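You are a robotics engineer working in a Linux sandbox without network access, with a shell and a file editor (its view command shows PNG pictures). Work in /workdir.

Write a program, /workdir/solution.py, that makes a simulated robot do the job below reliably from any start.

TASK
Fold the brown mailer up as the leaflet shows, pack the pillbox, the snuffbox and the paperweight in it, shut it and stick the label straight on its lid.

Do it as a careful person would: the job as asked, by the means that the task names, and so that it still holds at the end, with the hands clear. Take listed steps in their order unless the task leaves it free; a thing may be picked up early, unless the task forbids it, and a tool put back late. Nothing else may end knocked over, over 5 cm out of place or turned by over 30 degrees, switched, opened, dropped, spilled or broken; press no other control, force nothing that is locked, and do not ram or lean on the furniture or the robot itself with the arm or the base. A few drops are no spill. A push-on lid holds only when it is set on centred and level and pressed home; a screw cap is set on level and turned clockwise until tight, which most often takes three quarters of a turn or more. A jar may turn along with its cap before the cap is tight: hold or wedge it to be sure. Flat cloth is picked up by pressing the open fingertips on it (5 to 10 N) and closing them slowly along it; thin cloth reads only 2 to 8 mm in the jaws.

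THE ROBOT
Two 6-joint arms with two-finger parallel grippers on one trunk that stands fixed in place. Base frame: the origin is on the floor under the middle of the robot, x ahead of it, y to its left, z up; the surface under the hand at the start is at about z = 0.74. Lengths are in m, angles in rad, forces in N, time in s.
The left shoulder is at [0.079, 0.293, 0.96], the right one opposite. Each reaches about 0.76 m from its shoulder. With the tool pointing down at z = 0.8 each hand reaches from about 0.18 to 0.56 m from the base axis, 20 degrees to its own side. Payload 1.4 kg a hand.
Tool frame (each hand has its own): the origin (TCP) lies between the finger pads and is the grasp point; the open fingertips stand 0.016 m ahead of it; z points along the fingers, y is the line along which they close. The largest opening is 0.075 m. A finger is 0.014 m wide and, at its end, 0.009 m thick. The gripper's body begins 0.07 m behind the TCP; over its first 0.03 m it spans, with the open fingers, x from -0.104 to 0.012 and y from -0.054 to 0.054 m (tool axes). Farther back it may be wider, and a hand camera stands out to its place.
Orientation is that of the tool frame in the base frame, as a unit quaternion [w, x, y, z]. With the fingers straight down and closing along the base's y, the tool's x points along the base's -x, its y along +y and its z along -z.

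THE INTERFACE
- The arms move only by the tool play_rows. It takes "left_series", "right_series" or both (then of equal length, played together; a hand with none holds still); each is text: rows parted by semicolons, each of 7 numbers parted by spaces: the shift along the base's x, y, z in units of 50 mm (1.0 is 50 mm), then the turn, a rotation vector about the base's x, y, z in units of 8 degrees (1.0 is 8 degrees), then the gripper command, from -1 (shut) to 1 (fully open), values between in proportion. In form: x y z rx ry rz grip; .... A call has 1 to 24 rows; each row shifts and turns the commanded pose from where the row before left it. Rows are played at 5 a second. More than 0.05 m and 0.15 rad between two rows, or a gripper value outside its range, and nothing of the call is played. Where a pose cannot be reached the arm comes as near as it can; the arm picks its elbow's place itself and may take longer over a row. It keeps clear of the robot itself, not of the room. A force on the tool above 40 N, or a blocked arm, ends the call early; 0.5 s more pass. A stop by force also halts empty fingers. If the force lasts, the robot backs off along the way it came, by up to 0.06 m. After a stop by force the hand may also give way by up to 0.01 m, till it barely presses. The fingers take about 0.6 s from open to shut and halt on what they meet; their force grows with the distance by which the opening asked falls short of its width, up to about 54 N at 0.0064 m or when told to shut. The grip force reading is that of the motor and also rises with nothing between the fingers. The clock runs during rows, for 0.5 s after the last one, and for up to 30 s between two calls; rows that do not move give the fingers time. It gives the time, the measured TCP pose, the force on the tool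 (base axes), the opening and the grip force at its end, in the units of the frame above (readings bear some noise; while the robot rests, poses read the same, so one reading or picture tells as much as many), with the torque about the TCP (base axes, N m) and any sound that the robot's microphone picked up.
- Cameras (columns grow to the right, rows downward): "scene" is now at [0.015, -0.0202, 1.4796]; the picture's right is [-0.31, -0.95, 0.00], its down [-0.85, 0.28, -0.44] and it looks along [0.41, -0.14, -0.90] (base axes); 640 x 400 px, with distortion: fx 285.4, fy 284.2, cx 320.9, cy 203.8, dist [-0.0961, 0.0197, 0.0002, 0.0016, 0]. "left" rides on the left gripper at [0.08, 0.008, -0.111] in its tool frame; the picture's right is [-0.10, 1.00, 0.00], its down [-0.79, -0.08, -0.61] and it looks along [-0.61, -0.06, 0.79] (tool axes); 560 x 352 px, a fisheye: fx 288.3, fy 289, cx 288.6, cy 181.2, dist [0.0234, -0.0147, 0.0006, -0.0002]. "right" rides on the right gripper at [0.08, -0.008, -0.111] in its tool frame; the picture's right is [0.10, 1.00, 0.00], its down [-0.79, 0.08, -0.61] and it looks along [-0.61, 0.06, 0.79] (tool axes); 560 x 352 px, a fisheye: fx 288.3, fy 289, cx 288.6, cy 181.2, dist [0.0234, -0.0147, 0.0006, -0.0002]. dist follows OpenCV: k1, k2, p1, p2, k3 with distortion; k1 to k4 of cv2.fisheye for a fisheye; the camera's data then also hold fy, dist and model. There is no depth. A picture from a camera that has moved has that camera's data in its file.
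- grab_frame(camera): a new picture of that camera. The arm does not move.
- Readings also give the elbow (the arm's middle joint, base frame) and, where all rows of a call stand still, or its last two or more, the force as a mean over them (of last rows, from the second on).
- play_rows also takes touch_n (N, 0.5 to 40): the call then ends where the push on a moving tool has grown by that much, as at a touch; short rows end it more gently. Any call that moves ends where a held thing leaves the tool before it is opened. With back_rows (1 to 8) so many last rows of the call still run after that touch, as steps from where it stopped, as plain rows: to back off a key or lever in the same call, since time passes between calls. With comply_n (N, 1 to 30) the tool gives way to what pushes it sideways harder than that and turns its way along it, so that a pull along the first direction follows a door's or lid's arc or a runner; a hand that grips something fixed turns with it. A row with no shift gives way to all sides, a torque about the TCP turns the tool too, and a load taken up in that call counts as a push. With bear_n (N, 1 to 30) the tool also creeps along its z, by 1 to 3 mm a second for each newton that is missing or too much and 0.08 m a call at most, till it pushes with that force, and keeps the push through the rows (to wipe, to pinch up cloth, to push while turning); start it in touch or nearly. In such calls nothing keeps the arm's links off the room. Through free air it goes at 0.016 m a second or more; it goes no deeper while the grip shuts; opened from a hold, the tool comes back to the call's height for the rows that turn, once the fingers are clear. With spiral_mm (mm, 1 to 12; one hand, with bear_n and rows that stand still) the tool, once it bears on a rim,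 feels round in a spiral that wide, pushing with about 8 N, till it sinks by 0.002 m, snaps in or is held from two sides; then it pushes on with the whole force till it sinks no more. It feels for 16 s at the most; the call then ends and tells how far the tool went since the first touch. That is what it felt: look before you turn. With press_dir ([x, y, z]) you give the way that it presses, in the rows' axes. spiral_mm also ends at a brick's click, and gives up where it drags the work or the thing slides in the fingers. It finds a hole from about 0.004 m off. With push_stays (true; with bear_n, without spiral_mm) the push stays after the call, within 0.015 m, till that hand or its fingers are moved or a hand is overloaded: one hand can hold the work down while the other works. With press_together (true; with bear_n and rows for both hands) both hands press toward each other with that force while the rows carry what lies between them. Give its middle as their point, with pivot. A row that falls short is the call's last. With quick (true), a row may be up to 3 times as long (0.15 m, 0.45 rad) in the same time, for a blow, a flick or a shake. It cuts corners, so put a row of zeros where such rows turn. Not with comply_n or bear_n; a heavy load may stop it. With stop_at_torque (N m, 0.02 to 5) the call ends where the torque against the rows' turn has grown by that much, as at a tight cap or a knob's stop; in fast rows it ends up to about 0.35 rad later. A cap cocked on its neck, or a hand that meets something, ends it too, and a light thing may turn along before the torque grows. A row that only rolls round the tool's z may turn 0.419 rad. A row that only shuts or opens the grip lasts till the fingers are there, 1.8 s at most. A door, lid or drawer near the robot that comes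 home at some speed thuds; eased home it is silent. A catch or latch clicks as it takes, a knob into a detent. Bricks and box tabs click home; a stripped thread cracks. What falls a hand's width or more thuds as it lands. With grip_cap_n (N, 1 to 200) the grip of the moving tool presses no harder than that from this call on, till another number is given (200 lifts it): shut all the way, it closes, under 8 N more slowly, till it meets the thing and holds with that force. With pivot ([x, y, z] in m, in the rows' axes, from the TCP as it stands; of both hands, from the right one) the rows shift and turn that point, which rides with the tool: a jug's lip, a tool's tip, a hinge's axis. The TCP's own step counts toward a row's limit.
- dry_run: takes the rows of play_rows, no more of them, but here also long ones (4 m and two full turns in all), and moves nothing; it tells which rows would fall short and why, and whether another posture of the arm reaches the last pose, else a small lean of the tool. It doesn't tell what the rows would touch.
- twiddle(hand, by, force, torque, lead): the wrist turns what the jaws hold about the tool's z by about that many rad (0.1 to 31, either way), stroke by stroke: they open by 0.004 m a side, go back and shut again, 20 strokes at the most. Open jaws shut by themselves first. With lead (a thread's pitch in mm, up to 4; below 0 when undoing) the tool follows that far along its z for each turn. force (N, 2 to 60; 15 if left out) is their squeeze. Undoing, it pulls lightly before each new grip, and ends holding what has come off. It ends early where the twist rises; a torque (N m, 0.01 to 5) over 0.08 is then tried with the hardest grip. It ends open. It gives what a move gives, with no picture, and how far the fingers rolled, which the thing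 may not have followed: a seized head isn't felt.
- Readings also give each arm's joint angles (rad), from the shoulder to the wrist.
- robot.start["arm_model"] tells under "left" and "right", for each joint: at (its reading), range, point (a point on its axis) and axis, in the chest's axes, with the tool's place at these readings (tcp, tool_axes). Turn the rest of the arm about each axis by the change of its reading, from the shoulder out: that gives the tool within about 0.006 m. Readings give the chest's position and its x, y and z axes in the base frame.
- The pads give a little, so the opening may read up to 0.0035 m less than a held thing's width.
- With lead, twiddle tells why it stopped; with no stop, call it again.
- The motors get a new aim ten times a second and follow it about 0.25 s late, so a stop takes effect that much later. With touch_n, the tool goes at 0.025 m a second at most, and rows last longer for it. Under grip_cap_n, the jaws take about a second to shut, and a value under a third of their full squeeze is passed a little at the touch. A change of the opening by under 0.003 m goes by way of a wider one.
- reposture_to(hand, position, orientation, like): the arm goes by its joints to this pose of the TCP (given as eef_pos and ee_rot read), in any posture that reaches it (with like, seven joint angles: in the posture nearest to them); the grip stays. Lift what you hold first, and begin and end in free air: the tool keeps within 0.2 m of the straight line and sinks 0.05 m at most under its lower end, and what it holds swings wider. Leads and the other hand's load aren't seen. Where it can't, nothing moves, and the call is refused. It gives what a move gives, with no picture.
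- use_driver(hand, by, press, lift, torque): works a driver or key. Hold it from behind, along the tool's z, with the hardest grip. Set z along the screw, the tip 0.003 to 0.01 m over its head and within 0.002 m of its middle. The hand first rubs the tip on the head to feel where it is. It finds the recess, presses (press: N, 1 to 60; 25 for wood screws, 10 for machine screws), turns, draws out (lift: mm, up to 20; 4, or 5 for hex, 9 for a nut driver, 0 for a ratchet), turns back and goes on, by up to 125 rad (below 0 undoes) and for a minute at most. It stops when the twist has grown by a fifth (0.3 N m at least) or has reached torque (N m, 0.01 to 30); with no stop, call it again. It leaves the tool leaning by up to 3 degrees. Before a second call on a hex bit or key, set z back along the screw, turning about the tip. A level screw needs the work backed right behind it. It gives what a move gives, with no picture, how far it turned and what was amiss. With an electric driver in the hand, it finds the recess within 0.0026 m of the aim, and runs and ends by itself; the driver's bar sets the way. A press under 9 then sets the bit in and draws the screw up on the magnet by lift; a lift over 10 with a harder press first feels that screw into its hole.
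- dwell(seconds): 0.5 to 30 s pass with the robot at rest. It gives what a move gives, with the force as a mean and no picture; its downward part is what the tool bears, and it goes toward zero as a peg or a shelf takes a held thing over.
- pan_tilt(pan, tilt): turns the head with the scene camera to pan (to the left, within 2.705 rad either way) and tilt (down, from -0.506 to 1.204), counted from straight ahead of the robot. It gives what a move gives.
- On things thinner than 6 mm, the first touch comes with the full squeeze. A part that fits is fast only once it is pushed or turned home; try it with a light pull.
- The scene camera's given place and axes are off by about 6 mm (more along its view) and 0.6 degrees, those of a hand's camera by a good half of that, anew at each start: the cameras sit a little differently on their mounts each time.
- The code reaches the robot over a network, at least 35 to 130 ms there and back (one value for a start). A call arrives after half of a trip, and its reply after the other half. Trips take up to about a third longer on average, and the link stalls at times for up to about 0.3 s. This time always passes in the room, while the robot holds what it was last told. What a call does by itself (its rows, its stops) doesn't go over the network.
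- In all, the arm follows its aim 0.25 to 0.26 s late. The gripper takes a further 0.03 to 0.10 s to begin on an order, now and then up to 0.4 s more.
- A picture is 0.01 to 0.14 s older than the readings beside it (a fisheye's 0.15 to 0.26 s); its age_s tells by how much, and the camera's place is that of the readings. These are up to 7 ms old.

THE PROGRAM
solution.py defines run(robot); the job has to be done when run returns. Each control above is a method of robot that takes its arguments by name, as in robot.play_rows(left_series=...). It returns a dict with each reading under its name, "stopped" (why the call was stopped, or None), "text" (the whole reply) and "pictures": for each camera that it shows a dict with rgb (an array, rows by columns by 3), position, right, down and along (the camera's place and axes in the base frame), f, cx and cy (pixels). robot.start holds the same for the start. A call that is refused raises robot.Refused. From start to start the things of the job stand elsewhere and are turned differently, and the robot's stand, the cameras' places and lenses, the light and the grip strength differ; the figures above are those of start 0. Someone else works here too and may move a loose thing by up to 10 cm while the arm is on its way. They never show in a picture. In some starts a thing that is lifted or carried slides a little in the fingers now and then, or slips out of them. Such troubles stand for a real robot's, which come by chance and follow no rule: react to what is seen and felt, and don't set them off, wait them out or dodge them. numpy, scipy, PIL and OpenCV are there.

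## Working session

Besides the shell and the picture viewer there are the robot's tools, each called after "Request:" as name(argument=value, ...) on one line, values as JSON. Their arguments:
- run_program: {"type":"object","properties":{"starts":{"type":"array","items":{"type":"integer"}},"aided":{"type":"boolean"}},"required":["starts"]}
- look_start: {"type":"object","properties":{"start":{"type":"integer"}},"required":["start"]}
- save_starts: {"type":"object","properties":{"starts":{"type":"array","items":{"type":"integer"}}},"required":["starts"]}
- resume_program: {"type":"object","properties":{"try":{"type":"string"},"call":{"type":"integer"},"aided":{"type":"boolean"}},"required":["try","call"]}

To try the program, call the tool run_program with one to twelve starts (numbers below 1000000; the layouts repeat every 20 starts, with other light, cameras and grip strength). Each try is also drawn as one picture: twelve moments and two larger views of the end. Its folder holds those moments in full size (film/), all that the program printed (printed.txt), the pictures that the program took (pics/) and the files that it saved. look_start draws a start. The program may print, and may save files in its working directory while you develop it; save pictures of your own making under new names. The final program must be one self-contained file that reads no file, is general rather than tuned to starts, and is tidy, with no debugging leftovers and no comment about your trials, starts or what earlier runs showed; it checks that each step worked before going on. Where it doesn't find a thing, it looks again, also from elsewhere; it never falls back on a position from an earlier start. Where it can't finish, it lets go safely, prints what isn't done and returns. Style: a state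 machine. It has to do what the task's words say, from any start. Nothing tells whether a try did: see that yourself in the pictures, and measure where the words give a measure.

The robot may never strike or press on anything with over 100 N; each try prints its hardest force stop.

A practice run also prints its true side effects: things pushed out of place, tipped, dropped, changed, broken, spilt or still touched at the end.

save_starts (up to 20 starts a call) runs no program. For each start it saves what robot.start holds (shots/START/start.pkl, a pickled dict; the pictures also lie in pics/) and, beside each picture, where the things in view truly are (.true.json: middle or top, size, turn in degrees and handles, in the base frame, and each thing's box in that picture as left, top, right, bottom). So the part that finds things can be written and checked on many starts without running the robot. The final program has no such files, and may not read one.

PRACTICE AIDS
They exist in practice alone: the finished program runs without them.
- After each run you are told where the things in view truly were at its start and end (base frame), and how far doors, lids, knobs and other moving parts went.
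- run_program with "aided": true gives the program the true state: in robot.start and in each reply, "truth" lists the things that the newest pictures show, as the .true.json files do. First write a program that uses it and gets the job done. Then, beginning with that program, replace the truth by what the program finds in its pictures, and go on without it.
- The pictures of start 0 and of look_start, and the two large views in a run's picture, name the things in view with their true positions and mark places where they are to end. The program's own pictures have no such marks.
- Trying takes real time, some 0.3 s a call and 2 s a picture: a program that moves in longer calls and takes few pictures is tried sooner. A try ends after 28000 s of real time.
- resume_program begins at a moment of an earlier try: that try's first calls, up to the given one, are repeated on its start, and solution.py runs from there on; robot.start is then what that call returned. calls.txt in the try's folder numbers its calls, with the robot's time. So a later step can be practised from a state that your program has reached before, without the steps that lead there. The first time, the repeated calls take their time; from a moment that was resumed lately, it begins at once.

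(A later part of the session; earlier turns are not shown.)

```bash
cd /workdir; ls; wc -l src/*.py; ls tries 2>/dev/null | tail -5; cat dev/lg.sh
```

```text
dev
old
pics
runs
shots
solution.py
src
start0
v
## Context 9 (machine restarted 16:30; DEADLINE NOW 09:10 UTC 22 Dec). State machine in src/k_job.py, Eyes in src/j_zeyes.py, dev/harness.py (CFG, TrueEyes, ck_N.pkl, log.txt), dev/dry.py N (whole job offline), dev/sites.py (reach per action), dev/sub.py
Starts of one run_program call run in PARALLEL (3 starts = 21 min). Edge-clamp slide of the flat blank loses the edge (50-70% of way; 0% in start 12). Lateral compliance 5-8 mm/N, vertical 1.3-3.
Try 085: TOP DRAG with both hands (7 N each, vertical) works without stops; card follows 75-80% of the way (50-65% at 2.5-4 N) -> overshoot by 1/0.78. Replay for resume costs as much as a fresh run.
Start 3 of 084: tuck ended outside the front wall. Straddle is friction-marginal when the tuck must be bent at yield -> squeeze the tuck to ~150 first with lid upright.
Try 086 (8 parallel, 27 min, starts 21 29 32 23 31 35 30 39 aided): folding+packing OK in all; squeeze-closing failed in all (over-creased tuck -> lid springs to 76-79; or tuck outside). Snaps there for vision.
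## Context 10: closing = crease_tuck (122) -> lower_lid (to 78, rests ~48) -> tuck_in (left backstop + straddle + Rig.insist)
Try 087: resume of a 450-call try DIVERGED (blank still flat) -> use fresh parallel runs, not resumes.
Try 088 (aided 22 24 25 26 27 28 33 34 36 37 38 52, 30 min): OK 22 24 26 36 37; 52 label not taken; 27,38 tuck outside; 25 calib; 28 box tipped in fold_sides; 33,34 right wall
   355 src/a_base.py
   220 src/b_rig.py
    66 src/c0_model.py
    89 src/c_blank.py
   206 src/c_fit.py
    57 src/d_calib.py
   110 src/e_moves.py
   148 src/f_walls.py
   140 src/g_sides.py
   177 src/h_lid.py
    78 src/i_find.py
   120 src/i_things.py
   102 src/j_label.py
   120 src/j_zeyes.py
   362 src/k_job.py
  2350 total
#!/bin/bash
# lg.sh RUN FROMPATTERN NLINES
awk -v p="$2" '$0~p{f=1} f' /workdir/runs/$1/log.txt | grep -v "look:\|watch:" | sed -E 's/ +/ /g; s/\[ /[/g; s/\(the readings.*//; s/; the commanded.*//' | head -${3:-40} | cut -c1-${4:-150}
```

```bash
cd /workdir; cat src/h_lid.py
```

```text
# ------------------------------------------------------------------ the lid

LID_LENGTH, LID_HEIGHT = TUCK_U - LID_U, LID_U - WALL_U + CARD / 2
WING_TOP = 151
STOP_ATTITUDE = (70, 18, 32)
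SQUARE_BACK = 91
TUCK_WEDGED = 129
PRESS_HOME = [(75, 58, 24, 5), (83, 18, 22, 6), (90, -10, 20, 10)]


def drag_box(rig, box, goal):
    """Pinch the folded box by its front wall and slide it to the goal."""
    point, att, step = np.array([-WALL_U - 2, 10, 30]), (90, 0, 30), box.step_to(goal)
    first, last, above = Side(box, 'right'), Side(goal, 'right'), np.array([0, 28, 50])
    rows = rig.swing('right', first.pose(point + 2 * above, att), 0.04)
    rig.play({'right': rows + rig.line('right', [first.pose(point, att)], after=rows[-1])})
    rig.grip('right', 0)
    way = [Side(box.nudged(step * share), 'right').pose(point, att) for share in np.linspace(0, 1, 5)[1:]]
    rig.move('right', way, 0.06, 20)
    rig.move('right', [last.leg(point, att, gap=20), last.leg(point + 1.5 * above, att)])


def block_box(rig, side):
    """Stand a fingertip against the front end of a side wall, so that the box cannot turn that way."""
    att = (0, -20, 35)
    point = np.array([-36, OUTER_V + CARD / 2 + side.reach(att, -EY) - 1, 28])
    rows = rig.swing(side.hand, side.pose(point + (0, 50, 60), att), 0)
    rig.play({side.hand: rows + rig.line(side.hand, [side.pose(point + 12 * EY, att), side.pose(point, att)], after=rows[-1])})


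def unblock_box(rig, side):
    rig.play({side.hand: let_up(rig, side.hand, side.vector((0, 60, 50)) * MM)})


def fold_wing(rig, side, back):
    """Pinch a wing of the upright lid and turn it far in, so that it springs back to square."""
    wall = Flap((WALL_U, WING_V, CARD / 2), EX, 108)
    wing, lean = Flap(wall.point(back), EY, 27, -EX), 48

    def leg(angle, gap=0, drawn=0):
        pose = side.pose(wing.point(angle), tilted(90 - angle, lean)) * Pose((0, 0, -drawn * MM))
        return Leg(pose, gap * MM, np.r_[0, 0, 0, 0.15 * side.sign * EZ * (angle > 100)])

    start = leg(0, 36, 50)
    rows = rig.swing(side.hand, leg(0, 36, 90).pose, start.gap)
    rig.play({side.hand: rows + rig.line(side.hand, [start, leg(0, 36)], after=rows[-1])})
    rig.move(side.hand, [leg(0)])
    rig.grip(side.hand, 0)
    rig.move(side.hand, [leg(angle) for angle in np.linspace(0, WING_TOP, 12)[1:]], spin=40)
    rig.robot.dwell(seconds=12)
    rig.move(side.hand, [leg(angle) for angle in np.linspace(WING_TOP, 92, 5)[1:]], spin=40)
    rig.move(side.hand, [leg(89, 24), leg(89, 24, 50)])


def fold_tuck(rig, side, back):
    """Pinch the tuck down to its hinge and bend it forwards."""
    hinge = Flap((WALL_U, 35, CARD / 2), EX, TUCK_U - WALL_U).point(back)
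    tuck, first = Flap(hinge, EZ, 8, -EX), back - 90

    def leg(angle, gap, radius=8, give=0.0):
        push = np.array([2.5, 0, -6]) * (gap == 0) * np.clip(angle / 15, 0, 1) * give
        return side.leg(tuck.point(angle, radius), (90, 0, 22, -angle), push, gap)

    start = leg(first + 8, 44, 66)
    rows = rig.swing(side.hand, start.pose.shifted(side.vector((-20, 40, 10)) * MM), start.gap)
    rig.play({side.hand: rows + rig.line(side.hand, [start, leg(first + 8, 44)], after=rows[-1])})
    rig.move(side.hand, [leg(first + 4, 0)], 0.02)
    rig.grip(side.hand, 0)
    rig.move(side.hand, [leg(angle, 0, give=1) for angle in (20, 40, 60, 80)], spin=30)
    rig.robot.dwell(seconds=4)
    rig.move(side.hand, [leg(60, 0, give=0.4), leg(45, 0)], spin=30)
    rig.grip(side.hand, 0.03)
    rig.move(side.hand, [leg(45, 30, 70)])


class Straddle:
    """The jaws astride the lid's front edge, with the back wall, the lid and the tuck at these angles."""

    def __init__(self, side, back, lid, tuck):
        self.hinge = Flap((WALL_U, 5, CARD / 2), EX, LID_U - WALL_U).point(back)
        self.edge = Flap(Flap(self.hinge, EX, LID_LENGTH).point(back + lid), EX, 50)
        self.side, self.lid, self.tuck = side, back + lid, back + lid + tuck

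    def leg(self, behind, ahead, clear=0.0, push=(0, 0)):
        """One fingertip `behind` the edge and `clear` of the lid, the other `ahead` of it on the tuck; `push` is along u and z."""
        rear, front = self.edge.point(self.lid, -behind, CARD / 2 + clear), self.edge.point(self.tuck, ahead, CARD / 2)
        u, _, z = rear - front
        gap, pitch = np.hypot(u, z), min(np.degrees(np.arctan2(-z, u)), 10)
        lever = gap / 2 * (sind(pitch) * EZ - cosd(pitch) * EX)
        return Leg(self.side.pose(front - lever, (90, 0, 42, pitch)), gap * MM, self.side.wrench((push[0], 0, push[1]), lever * (clear > 1)))


def feel_lid(rig, side):
    """From where the fingertips astride the lid's edge are: the angles of lid and tuck, and each tip's distance from the edge."""
    def bearing(point, hinge):
        u, _, z = point - hinge
        return np.degrees(np.arctan2(z, u) + CARD / 2 / np.hypot(u, z)) % 360, np.hypot(u, z)

    tip, hinge = rig.tip(side.hand), Straddle(side, SQUARE_BACK, 0, 0).hinge
    front, rear = sorted((side.local(tip.apply(way * rig.opening(side.hand) / 2 * EY)) for way in (-1, 1)), key=lambda point: point[0])
    lid, radius = bearing(rear, hinge)
    tuck, ahead = bearing(front, Flap(hinge, EX, LID_LENGTH).point(lid))
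    return lid - SQUARE_BACK, tuck - lid, LID_LENGTH - radius, ahead


def wedge_tuck(rig, mailer):
    """Press the tuck down till it and the lid are wedged between the jaws, and tell how they stand then."""
    side, start = mailer.side('right'), np.array([mailer['back'], mailer['lid'], mailer['tuck']])
    goal = np.array([SQUARE_BACK, mailer['lid'] + np.interp(mailer['lid'], (15, 40), (6, -3)), TUCK_WEDGED - 5])
    slope, most = goal[1] + np.interp(goal[1], (20, 45), (12, 32)), np.interp(goal[1], (20, 45), (7.5, 9.5))

    def leg(share, ahead, clear, force):
        push = force * most * np.array([sind(slope), -cosd(slope)])
        return Straddle(side, *(start + share * (goal - start))).leg(27, ahead, clear, push)

    first = leg(-0.15 * (mailer['lid'] > 25), 26, 8, 0)
    rows = rig.swing('right', first.pose.shifted(side.vector((-8, 25, 45)) * MM), first.gap)
    rig.play({'right': rows + rig.line('right', [first.pose.shifted(0.016 * EZ)], after=rows[-1])})
    rig.move('right', [first, leg(0.3, 28, 8, 0.55), leg(0.65, 30, 6, 0.9), leg(1, 31, 2, 1)], 0.04)
    for _ in range(2):
        _, tuck, behind, ahead = feel_lid(rig, side)
        if tuck < TUCK_WEDGED - 3:
            narrower = np.radians(TUCK_WEDGED - tuck) * min(behind, ahead) * 0.85
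            rig.grip('right', rig.row['right'].gap - np.clip(narrower, 3.2, 7) * MM)
    return feel_lid(rig, side)


def close_lid(rig, mailer):
    """Carry the lid down with the tuck wedged against it, so that wings and tuck go in. The left hand stops a box that might slide."""
    side, behind = mailer.side('right'), mailer.side('left')
    if mailer['lid'] > 25:
        stop = np.array([WALL_U + CARD / 2 + behind.reach(STOP_ATTITUDE, -EX) + 1, -5, behind.reach(STOP_ATTITUDE, -EZ)])
        hold_down(rig, behind, stop, STOP_ATTITUDE, np.array([-2, 0, -14]))
    start, tuck, *tips = wedge_tuck(rig, mailer)

    def leg(lid, more=0.0):
        push = np.array([np.interp(lid, (20, 45, 68), (-2, -1.2, 0)), -5]) + more * np.array([-0.45, -0.89])
        return Straddle(side, SQUARE_BACK, lid, tuck).leg(*tips, 0, push)._replace(gap=None)

    if start < 40:
        rig.move('right', [leg(lid) for lid in np.linspace(start + 6, 46, 4)], 0.05)
        for more in (3, 6, 9, 12):
            if feel_lid(rig, side)[0] < 39:
                rig.move('right', [leg(46, more)])
    rig.move('right', [leg(lid) for lid in (max(start, 56), 63, 69)], 0.05)
    for more in (2, 4):
        if feel_lid(rig, side)[0] < 65:
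            rig.move('right', [leg(69, more)])
    rig.move('right', [Straddle(side, SQUARE_BACK, lid, tuck).leg(24, ahead, 0, (0, -down)) for lid, tuck, ahead, down in PRESS_HOME], 0.05)
    rig.robot.dwell(seconds=10)
    rows = {'right': let_up(rig, 'right', 0.06 * EZ)}
    if mailer['lid'] > 25:
        rows['left'] = let_up(rig, 'left', behind.vector((0, 40, 75)) * MM)
    rig.play(rows)


def is_shut(mailer, gape=4.5):
    return mailer['back'] + mailer['lid'] > 180 - gape


def tuck_is_in(mailer):
    """Whether the tuck hangs behind the front wall."""
    u, _, z = mailer.pose.local(mailer.panel_poses()['tuck'].apply(PANELS['tuck'].outline[0])) / MM
    return u > -WALL_U - 3 and z < LID_HEIGHT


def press_lid(rig, mailer):
    """Press home a lid whose tuck is inside the box."""
    side, att = mailer.side('right'), (20, -10, 15)
    lid = Flap(Straddle(side, SQUARE_BACK, 0, 0).hinge, EX, LID_LENGTH - 12)
    legs = [side.leg(lid.point(SQUARE_BACK + angle, behind=4), att, -down * EZ) for angle, down in ((mailer['lid'] - 10, 0), (mailer['lid'], 3), (90, 10))]
    rows = rig.swing('right', legs[0].pose.shifted(0.04 * EZ), 0)
    rig.play({'right': rows + rig.line('right', legs, 0.05, after=rows[-1])})
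    rig.robot.dwell(seconds=20)
    rig.play({'right': let_up(rig, 'right', 0.06 * EZ)})
```

```bash
cd /workdir; cat src/k_job.py
```

```text
# -------------------------------------------------------- the state machine

FOLDING_X, BOXING_X, SHUTTING_X, LABELLING_YAW = 0.30, 0.412, 0.385, 30
FEEDER_REACH = 0.315
STRIP = ('outer', 'top', 'inner')
LOCKED_SIDE = {'outer': 90, 'top': 84, 'inner': 96, 'front ear': 90, 'back ear': 90}


class Job:
    """Each state checks its goal against the latest survey, acts if it isn't met, and names the next state."""

    def __init__(self, robot):
        self.rig = Rig(robot)
        self.eyes = Eyes(self.rig)
        self.attempts = Counter()
        self.to_do = ['fold the mailer', 'pack the things', 'shut the mailer', 'stick the label']
        self.mailer, self.label, self.hold, self.middle = None, None, None, 0.0
        self.spots, self.locked, self.fixed = {}, set(), {}

    def run(self):
        state = self.find_blank
        while state:
            state = self.step(state)

    def step(self, state):
        """Run one state. If an arm couldn't make its move, the state begins again after a new look."""
        try:
            return state()
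        except (OutOfReach, self.rig.robot.Refused) as trouble:
            self.attempt(f'go on: {trouble}'.split('[')[0], 3)
            let_go(self.rig)
            if self.label:
                self.survey()
            return state

    def attempt(self, what, most):
        self.attempts[what] += 1
        if self.attempts[what] > most:
            raise Failure(f'could not {what}')

    def survey(self, expected=None, pose=None):
        """Look at the mailer again, given the likely angles of the hinges that were just worked on, or its likely new pose."""
        mailer, expected = Mailer(pose or self.mailer.pose, self.mailer.angles), expected or {}
        self.rig.card = np.vstack([Shape(mailer).points(), Shape(mailer.folded(expected)).points()])
        self.mailer = self.eyes.survey(mailer, expected, self.fixed)
        self.rig.card = Shape(self.mailer).points()

    def site(self, x, yaw=0):
        return Pose.level(x, self.middle, yaw)

    def border(self):
        return max(self.middle, self.mailer.pose.p[1] - 0.01)

    def stands_at(self, goal, along=0.012, across=0.02, turned=4):
        step = goal.step_to(self.mailer.pose)
        return abs(step[0]) < along and abs(step[1]) < across and abs(np.degrees(step[5])) < turned

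    def move_mailer(self, goal):
        """Slide the half-folded mailer: by its side strips while they lie flat, later by its front wall."""
        self.attempt('slide the mailer into place', 16)
        if all(self.mailer[f'{hand} outer'] < 15 for hand in HANDS):
            drag_blank(self.rig, self.mailer.pose, goal, STRIP_HOLDS)
        else:
            drag_box(self.rig, self.mailer.pose, goal)
        self.survey(pose=goal)

    def put_back(self):
        """Slide the mailer back if the work on it has pushed it off its site. Tells whether it had to."""
        strayed = not self.stands_at(self.site(BOXING_X), 0.024, 0.035, 8)
        if strayed:
            self.move_mailer(self.site(BOXING_X))
        return strayed

    # ------------------------------------------------------- getting ready

    def find_blank(self):
        self.attempt('find the flat mailer', 4)
        park(self.rig)
        blank = self.eyes.find_blank(self.attempts['find the flat mailer'])
        if blank is None:
            return self.find_blank
        self.mailer = Mailer(blank)
        return self.calibrate

    def calibrate(self):
        for hand in HANDS:
            if not self.rig.arms[hand].sightings:
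                self.attempt(f'calibrate the {hand} hand', 3)
                calibrate_hand(self.rig, hand, self.mailer.pose)
                park(self.rig)
                blank = self.eyes.find_blank(1)
                if blank is None or np.linalg.norm(blank.step_to(self.mailer.pose)[[0, 1, 5]] * (1, 1, 0.2)) > 0.004:
                    self.rig.arms[hand].forget()
                    return self.find_blank
                return self.calibrate
        return self.find_label

    def find_label(self):
        self.label = self.eyes.find_label()
        self.rig.feeder = self.label * Pose((0.0453, 0, -FEEDER_SIZE[2] / 2))
        self.middle = max(0.0, self.rig.feeder.apply(lattice((-60, 60), (-59, 59), 0))[:, 1].max() + FEEDER_REACH)
        return self.clear_table

    def clear_table(self):
        """Set aside the things that stand where the mailer is to be folded."""
        self.spots = self.eyes.find_things()
        crowding = [name for name, spot in self.spots.items() if in_the_way(spot.p, self.border())]
        if not crowding:
            self.survey()
            return self.centre_blank
        self.attempt('clear the table', 9)
        self.shift_thing(max(crowding, key=lambda name: self.spots[name].p[1]))
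        return self.clear_table

    def take_thing(self, name, packing):
        """Pick a thing up after a close look at it, and tell how it is held."""
        others = [spot.p for other, spot in self.spots.items() if other != name]
        for _ in range(3):
            grasp = choose_grasp(self.rig, name, self.spots[name], others, packing)
            if grasp is None:
                return None
            before, spot = self.spots[name], self.eyes.look_closely(name, self.spots[name], grasp)
            if spot is None:
                return None
            self.spots[name] = spot
            if np.linalg.norm(spot.p - before.p) < 0.008:
                grasp = choose_grasp(self.rig, name, spot, others, packing) if name == 'snuffbox' else grasp
                return grasp if grasp and pick(self.rig, spot.p, grasp) else None
        return None

    def shift_thing(self, name):
        grasp = self.take_thing(name, False)
        if grasp:
            goal = choose_aside(self.rig, name, grasp, self.border(), [spot.p for other, spot in self.spots.items() if other != name])
            carry(self.rig, grasp, [goal.shifted(0.036 * EZ), goal])
        self.rig.move('left', [self.rig.aimed('left') * Pose((0, 0, -0.04))], 0.12)

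    def centre_blank(self):
        if self.stands_at(self.site(FOLDING_X + 0.004)):
            return self.lift_back_wall
        self.attempt('slide the blank into place', 5)
        drag_blank(self.rig, self.mailer.pose, self.site(FOLDING_X + 0.002), FLAT_HOLDS)
        self.survey(pose=self.site(FOLDING_X))
        return self.centre_blank

    # --------------------------------------------------------------- folding

    def lift_back_wall(self):
        if self.mailer['back'] > 16:
            return self.raise_back_wall
        self.attempt('lift the back wall', 6)
        lift_back(self.rig, self.mailer)
        self.survey({'back': 26, 'lid': 0, 'right wing': 0})
        return self.centre_blank if self.mailer['back'] < 4 else self.lift_back_wall

    def raise_back_wall(self):
        if self.mailer['back'] > 74:
            return self.make_room
        self.attempt('raise the back wall', 4)
        press_back(self.rig, self.mailer)
        self.survey({'back': 85, 'lid': 0, 'tuck': 0, 'left back ear': -20, 'right back ear': -20})
        return self.raise_back_wall

    def make_room(self):
        """Move the mailer away from the robot, so that a hand fits in front of it."""
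        if self.stands_at(self.site(BOXING_X + 0.003), 0.012, 0.025, 6):
            return self.lift_front_wall
        self.move_mailer(self.site(BOXING_X + 0.004))
        return self.make_room

    def lift_front_wall(self):
        if self.mailer['front'] > 36:
            return self.raise_front_wall
        self.attempt('lift the front wall', 4)
        lift_front(self.rig, self.mailer)
        self.survey({'front': 50, 'back': self.mailer['back']})
        return self.make_room if self.mailer['front'] < 4 else self.lift_front_wall

    def raise_front_wall(self):
        tries = self.attempts['raise the front wall']
        if self.mailer['front'] > (85 if tries < 2 else 80):
            return self.fold_ears
        if not self.put_back():
            self.attempt('raise the front wall', 4)
            press_front(self.rig, self.mailer, 3 * min(tries, 2))
            self.survey({'front': 87, 'left front ear': 0, 'right front ear': 0})
        return self.raise_front_wall

    def fold_ears(self):
        for hand in ('right', 'left'):
            tries = self.attempts[f'fold the {hand} ears']
            walls = [wall for wall in ('back', 'front') if self.mailer[f'{hand} {wall} ear'] < (81 if tries < 2 else 74)]
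            if walls:
                if not self.put_back():
                    self.attempt(f'fold the {hand} ears', 4)
                    fold_ears(self.rig, self.mailer, hand, walls, 8 * min(tries, 2))
                    self.survey({f'{hand} {wall} ear': 86 for wall in walls})
                return self.fold_ears
        self.fixed |= {name: self.mailer[name] for name in NAMES if name.endswith('ear')}
        return self.fold_sides

    def fold_sides(self):
        hand = next((hand for hand in ('right', 'left') if hand not in self.locked), None)
        if hand is None:
            self.to_do.remove('fold the mailer')
            return self.pack_things
        if self.put_back():
            return self.fold_sides
        rig, side, strip = self.rig, self.mailer.side(hand), [f'{hand} {name}' for name in STRIP]
        outer, top, inner = (self.mailer[name] for name in strip)
        self.attempt(f'roll in the {hand} wall', 13)
        hold_floor(rig, self.mailer.side(OTHER[hand]))
        leaning = min(self.mailer['front'], self.mailer['back']) < 83 and self.attempts['nudges'] <= self.attempts['rolls'] + (outer > 24)
        if leaning or not self.attempts['nudges']:
            self.attempts['nudges'] += 1
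            nudge_walls(rig, side, self.mailer['back'])
            expected = {'front': 87, 'back': 88}
        elif outer > 24:
            self.attempts['rolls'] += 1
            clicks = rig.clicks
            roll_side(rig, side, top + inner > 80)
            lock_side(rig, side, clicks)
            self.survey(dict(zip(strip, (90, 84, 96) if rig.clicks > clicks else (52, 45, 65))))
            if self.mailer[strip[0]] > 80 and self.mailer[strip[1]] + self.mailer[strip[2]] > 160:
                self.locked.add(hand)
                self.fixed |= {f'{hand} {name}': angle for name, angle in LOCKED_SIDE.items()}
            return self.fold_sides
        elif 2 * outer + top + inner > 8:
            raise_side(rig, side)
            expected = dict(zip(strip, (42, 23, 2)))
        else:
            crease_side(rig, side)
            expected = dict(zip(strip, (1, 18, 2)))
        leave_floor(rig, self.mailer.side(OTHER[hand]))
        self.survey(expected)
        return self.fold_sides

    # --------------------------------------------------------------- packing

    def pack_things(self):
        if self.put_back():
            return self.pack_things
        self.spots = self.eyes.find_things()
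        left_out = [name for name, spot in self.spots.items() if not inside(spot.p, self.mailer.pose)]
        if not left_out:
            self.to_do.remove('pack the things')
            return self.place_box
        name, box = left_out[0], self.mailer.pose
        self.attempt(f'pack the {name}', 6)
        if choose_grasp(self.rig, name, self.spots[name], [self.spots[other].p for other in left_out[1:]], True):
            taken = [box.local(spot.p)[1] / MM for other, spot in self.spots.items() if other not in left_out]
            slot = max(SLOTS, key=lambda v: min(slot_room(v, taken), SLOT_ROOM))
            if slot_room(slot, taken) < SLOT_ROOM:
                widen_slot(self.rig, box, slot, taken)
            grasp = self.take_thing(name, True)
            if grasp:
                pack(self.rig, name, grasp, box, slot)
        else:
            self.shift_thing(name)
        self.survey()
        return self.pack_things

    # -------------------------------------------------------------- shutting

    def place_box(self):
        goal = Pose.level(SHUTTING_X, max(0.0, self.middle - 0.09), 0)
        if self.stands_at(goal, 0.012, 0.02, 5):
            return self.fold_wings
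        self.move_mailer(goal)
        return self.place_box

    def fold_wings(self):
        for hand in HANDS:
            if self.mailer[f'{hand} wing'] < 60:
                self.attempt(f'fold the {hand} wing', 3)
                block_box(self.rig, self.mailer.side(OTHER[hand]))
                fold_wing(self.rig, self.mailer.side(hand), self.mailer['back'] + self.mailer['lid'] / 2)
                unblock_box(self.rig, self.mailer.side(OTHER[hand]))
                self.survey({f'{hand} wing': 86, 'lid': self.mailer['lid']})
                return self.fold_wings
        return self.fold_tuck

    def fold_tuck(self):
        if self.mailer['tuck'] > 32:
            return self.shut_lid
        self.attempt('fold the tuck', 3)
        fold_tuck(self.rig, self.mailer.side('right'), self.mailer['back'] + self.mailer['lid'] * 0.65)
        self.survey({'tuck': 50, 'lid': self.mailer['lid']})
        return self.fold_tuck

    def shut_lid(self):
        if is_shut(self.mailer):
            self.to_do.remove('shut the mailer')
            return self.turn_box
        self.attempt('shut the lid', 6)
        self.fixed |= {f'{hand} wing': 88 for hand in HANDS}
        if is_shut(self.mailer, 22) and tuck_is_in(self.mailer):
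            press_lid(self.rig, self.mailer)
        else:
            close_lid(self.rig, self.mailer)
        self.survey({'back': 91, 'lid': 90, 'tuck': 88})
        return self.shut_lid

    # ------------------------------------------------------------- labelling

    def turn_box(self):
        goal = Pose.level(0.415, 0, LABELLING_YAW)
        if self.stands_at(goal):
            return self.take_label
        self.attempt('turn the box for the label', 4)
        slide_box(self.rig, self.mailer.pose, goal)
        self.survey(pose=goal)
        return self.turn_box

    def take_label(self):
        self.attempt('take the label', 4)
        rig, box = self.rig, self.mailer.pose
        rig.play({'left': rig.swing('left', watch_pose(box, 'left'))})
        label = self.eyes.look_at_label(self.label)
        if label is None:
            self.label = self.eyes.find_label()
            return self.take_label
        hold = choose_hold(rig, label, box)
        take_label(rig, label, hold)
        self.hold = hold._replace(pitch=LAY_PITCH)
        rig.play({'right': rig.swing('right', label_pose(label_place(box), self.hold, *OVER_LID))})
        return self.stick_label

    def stick_label(self):
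        rig, box = self.rig, self.mailer.pose
        slip = self.eyes.label_slip(self.hold)
        if slip is None:
            return self.take_label
        lay_label(rig, box, self.hold, slip)
        rig.play({'right': rig.swing('right', PARK['right'])})
        press_label(rig, box)
        self.survey()
        return self.check_parcel

    def check_parcel(self):
        if not is_shut(self.mailer):
            self.attempt('keep the lid shut', 3)
            press_lid(self.rig, self.mailer)
            self.survey({'lid': 90})
            return self.check_parcel
        label = self.eyes.label_on_lid(self.mailer.pose)
        if label is None or abs(wrap(label.yaw, 180)) > 6:
            raise Failure('the label is not seen lying straight on the lid')
        self.to_do.remove('stick the label')
        park(self.rig)
        return None


def run(robot):
    job = Job(robot)
    try:
        job.run()
    except Failure as trouble:
        let_go(job.rig)
        print(f'Stopped: {trouble}. Not done: {", ".join(job.to_do)}.')
```

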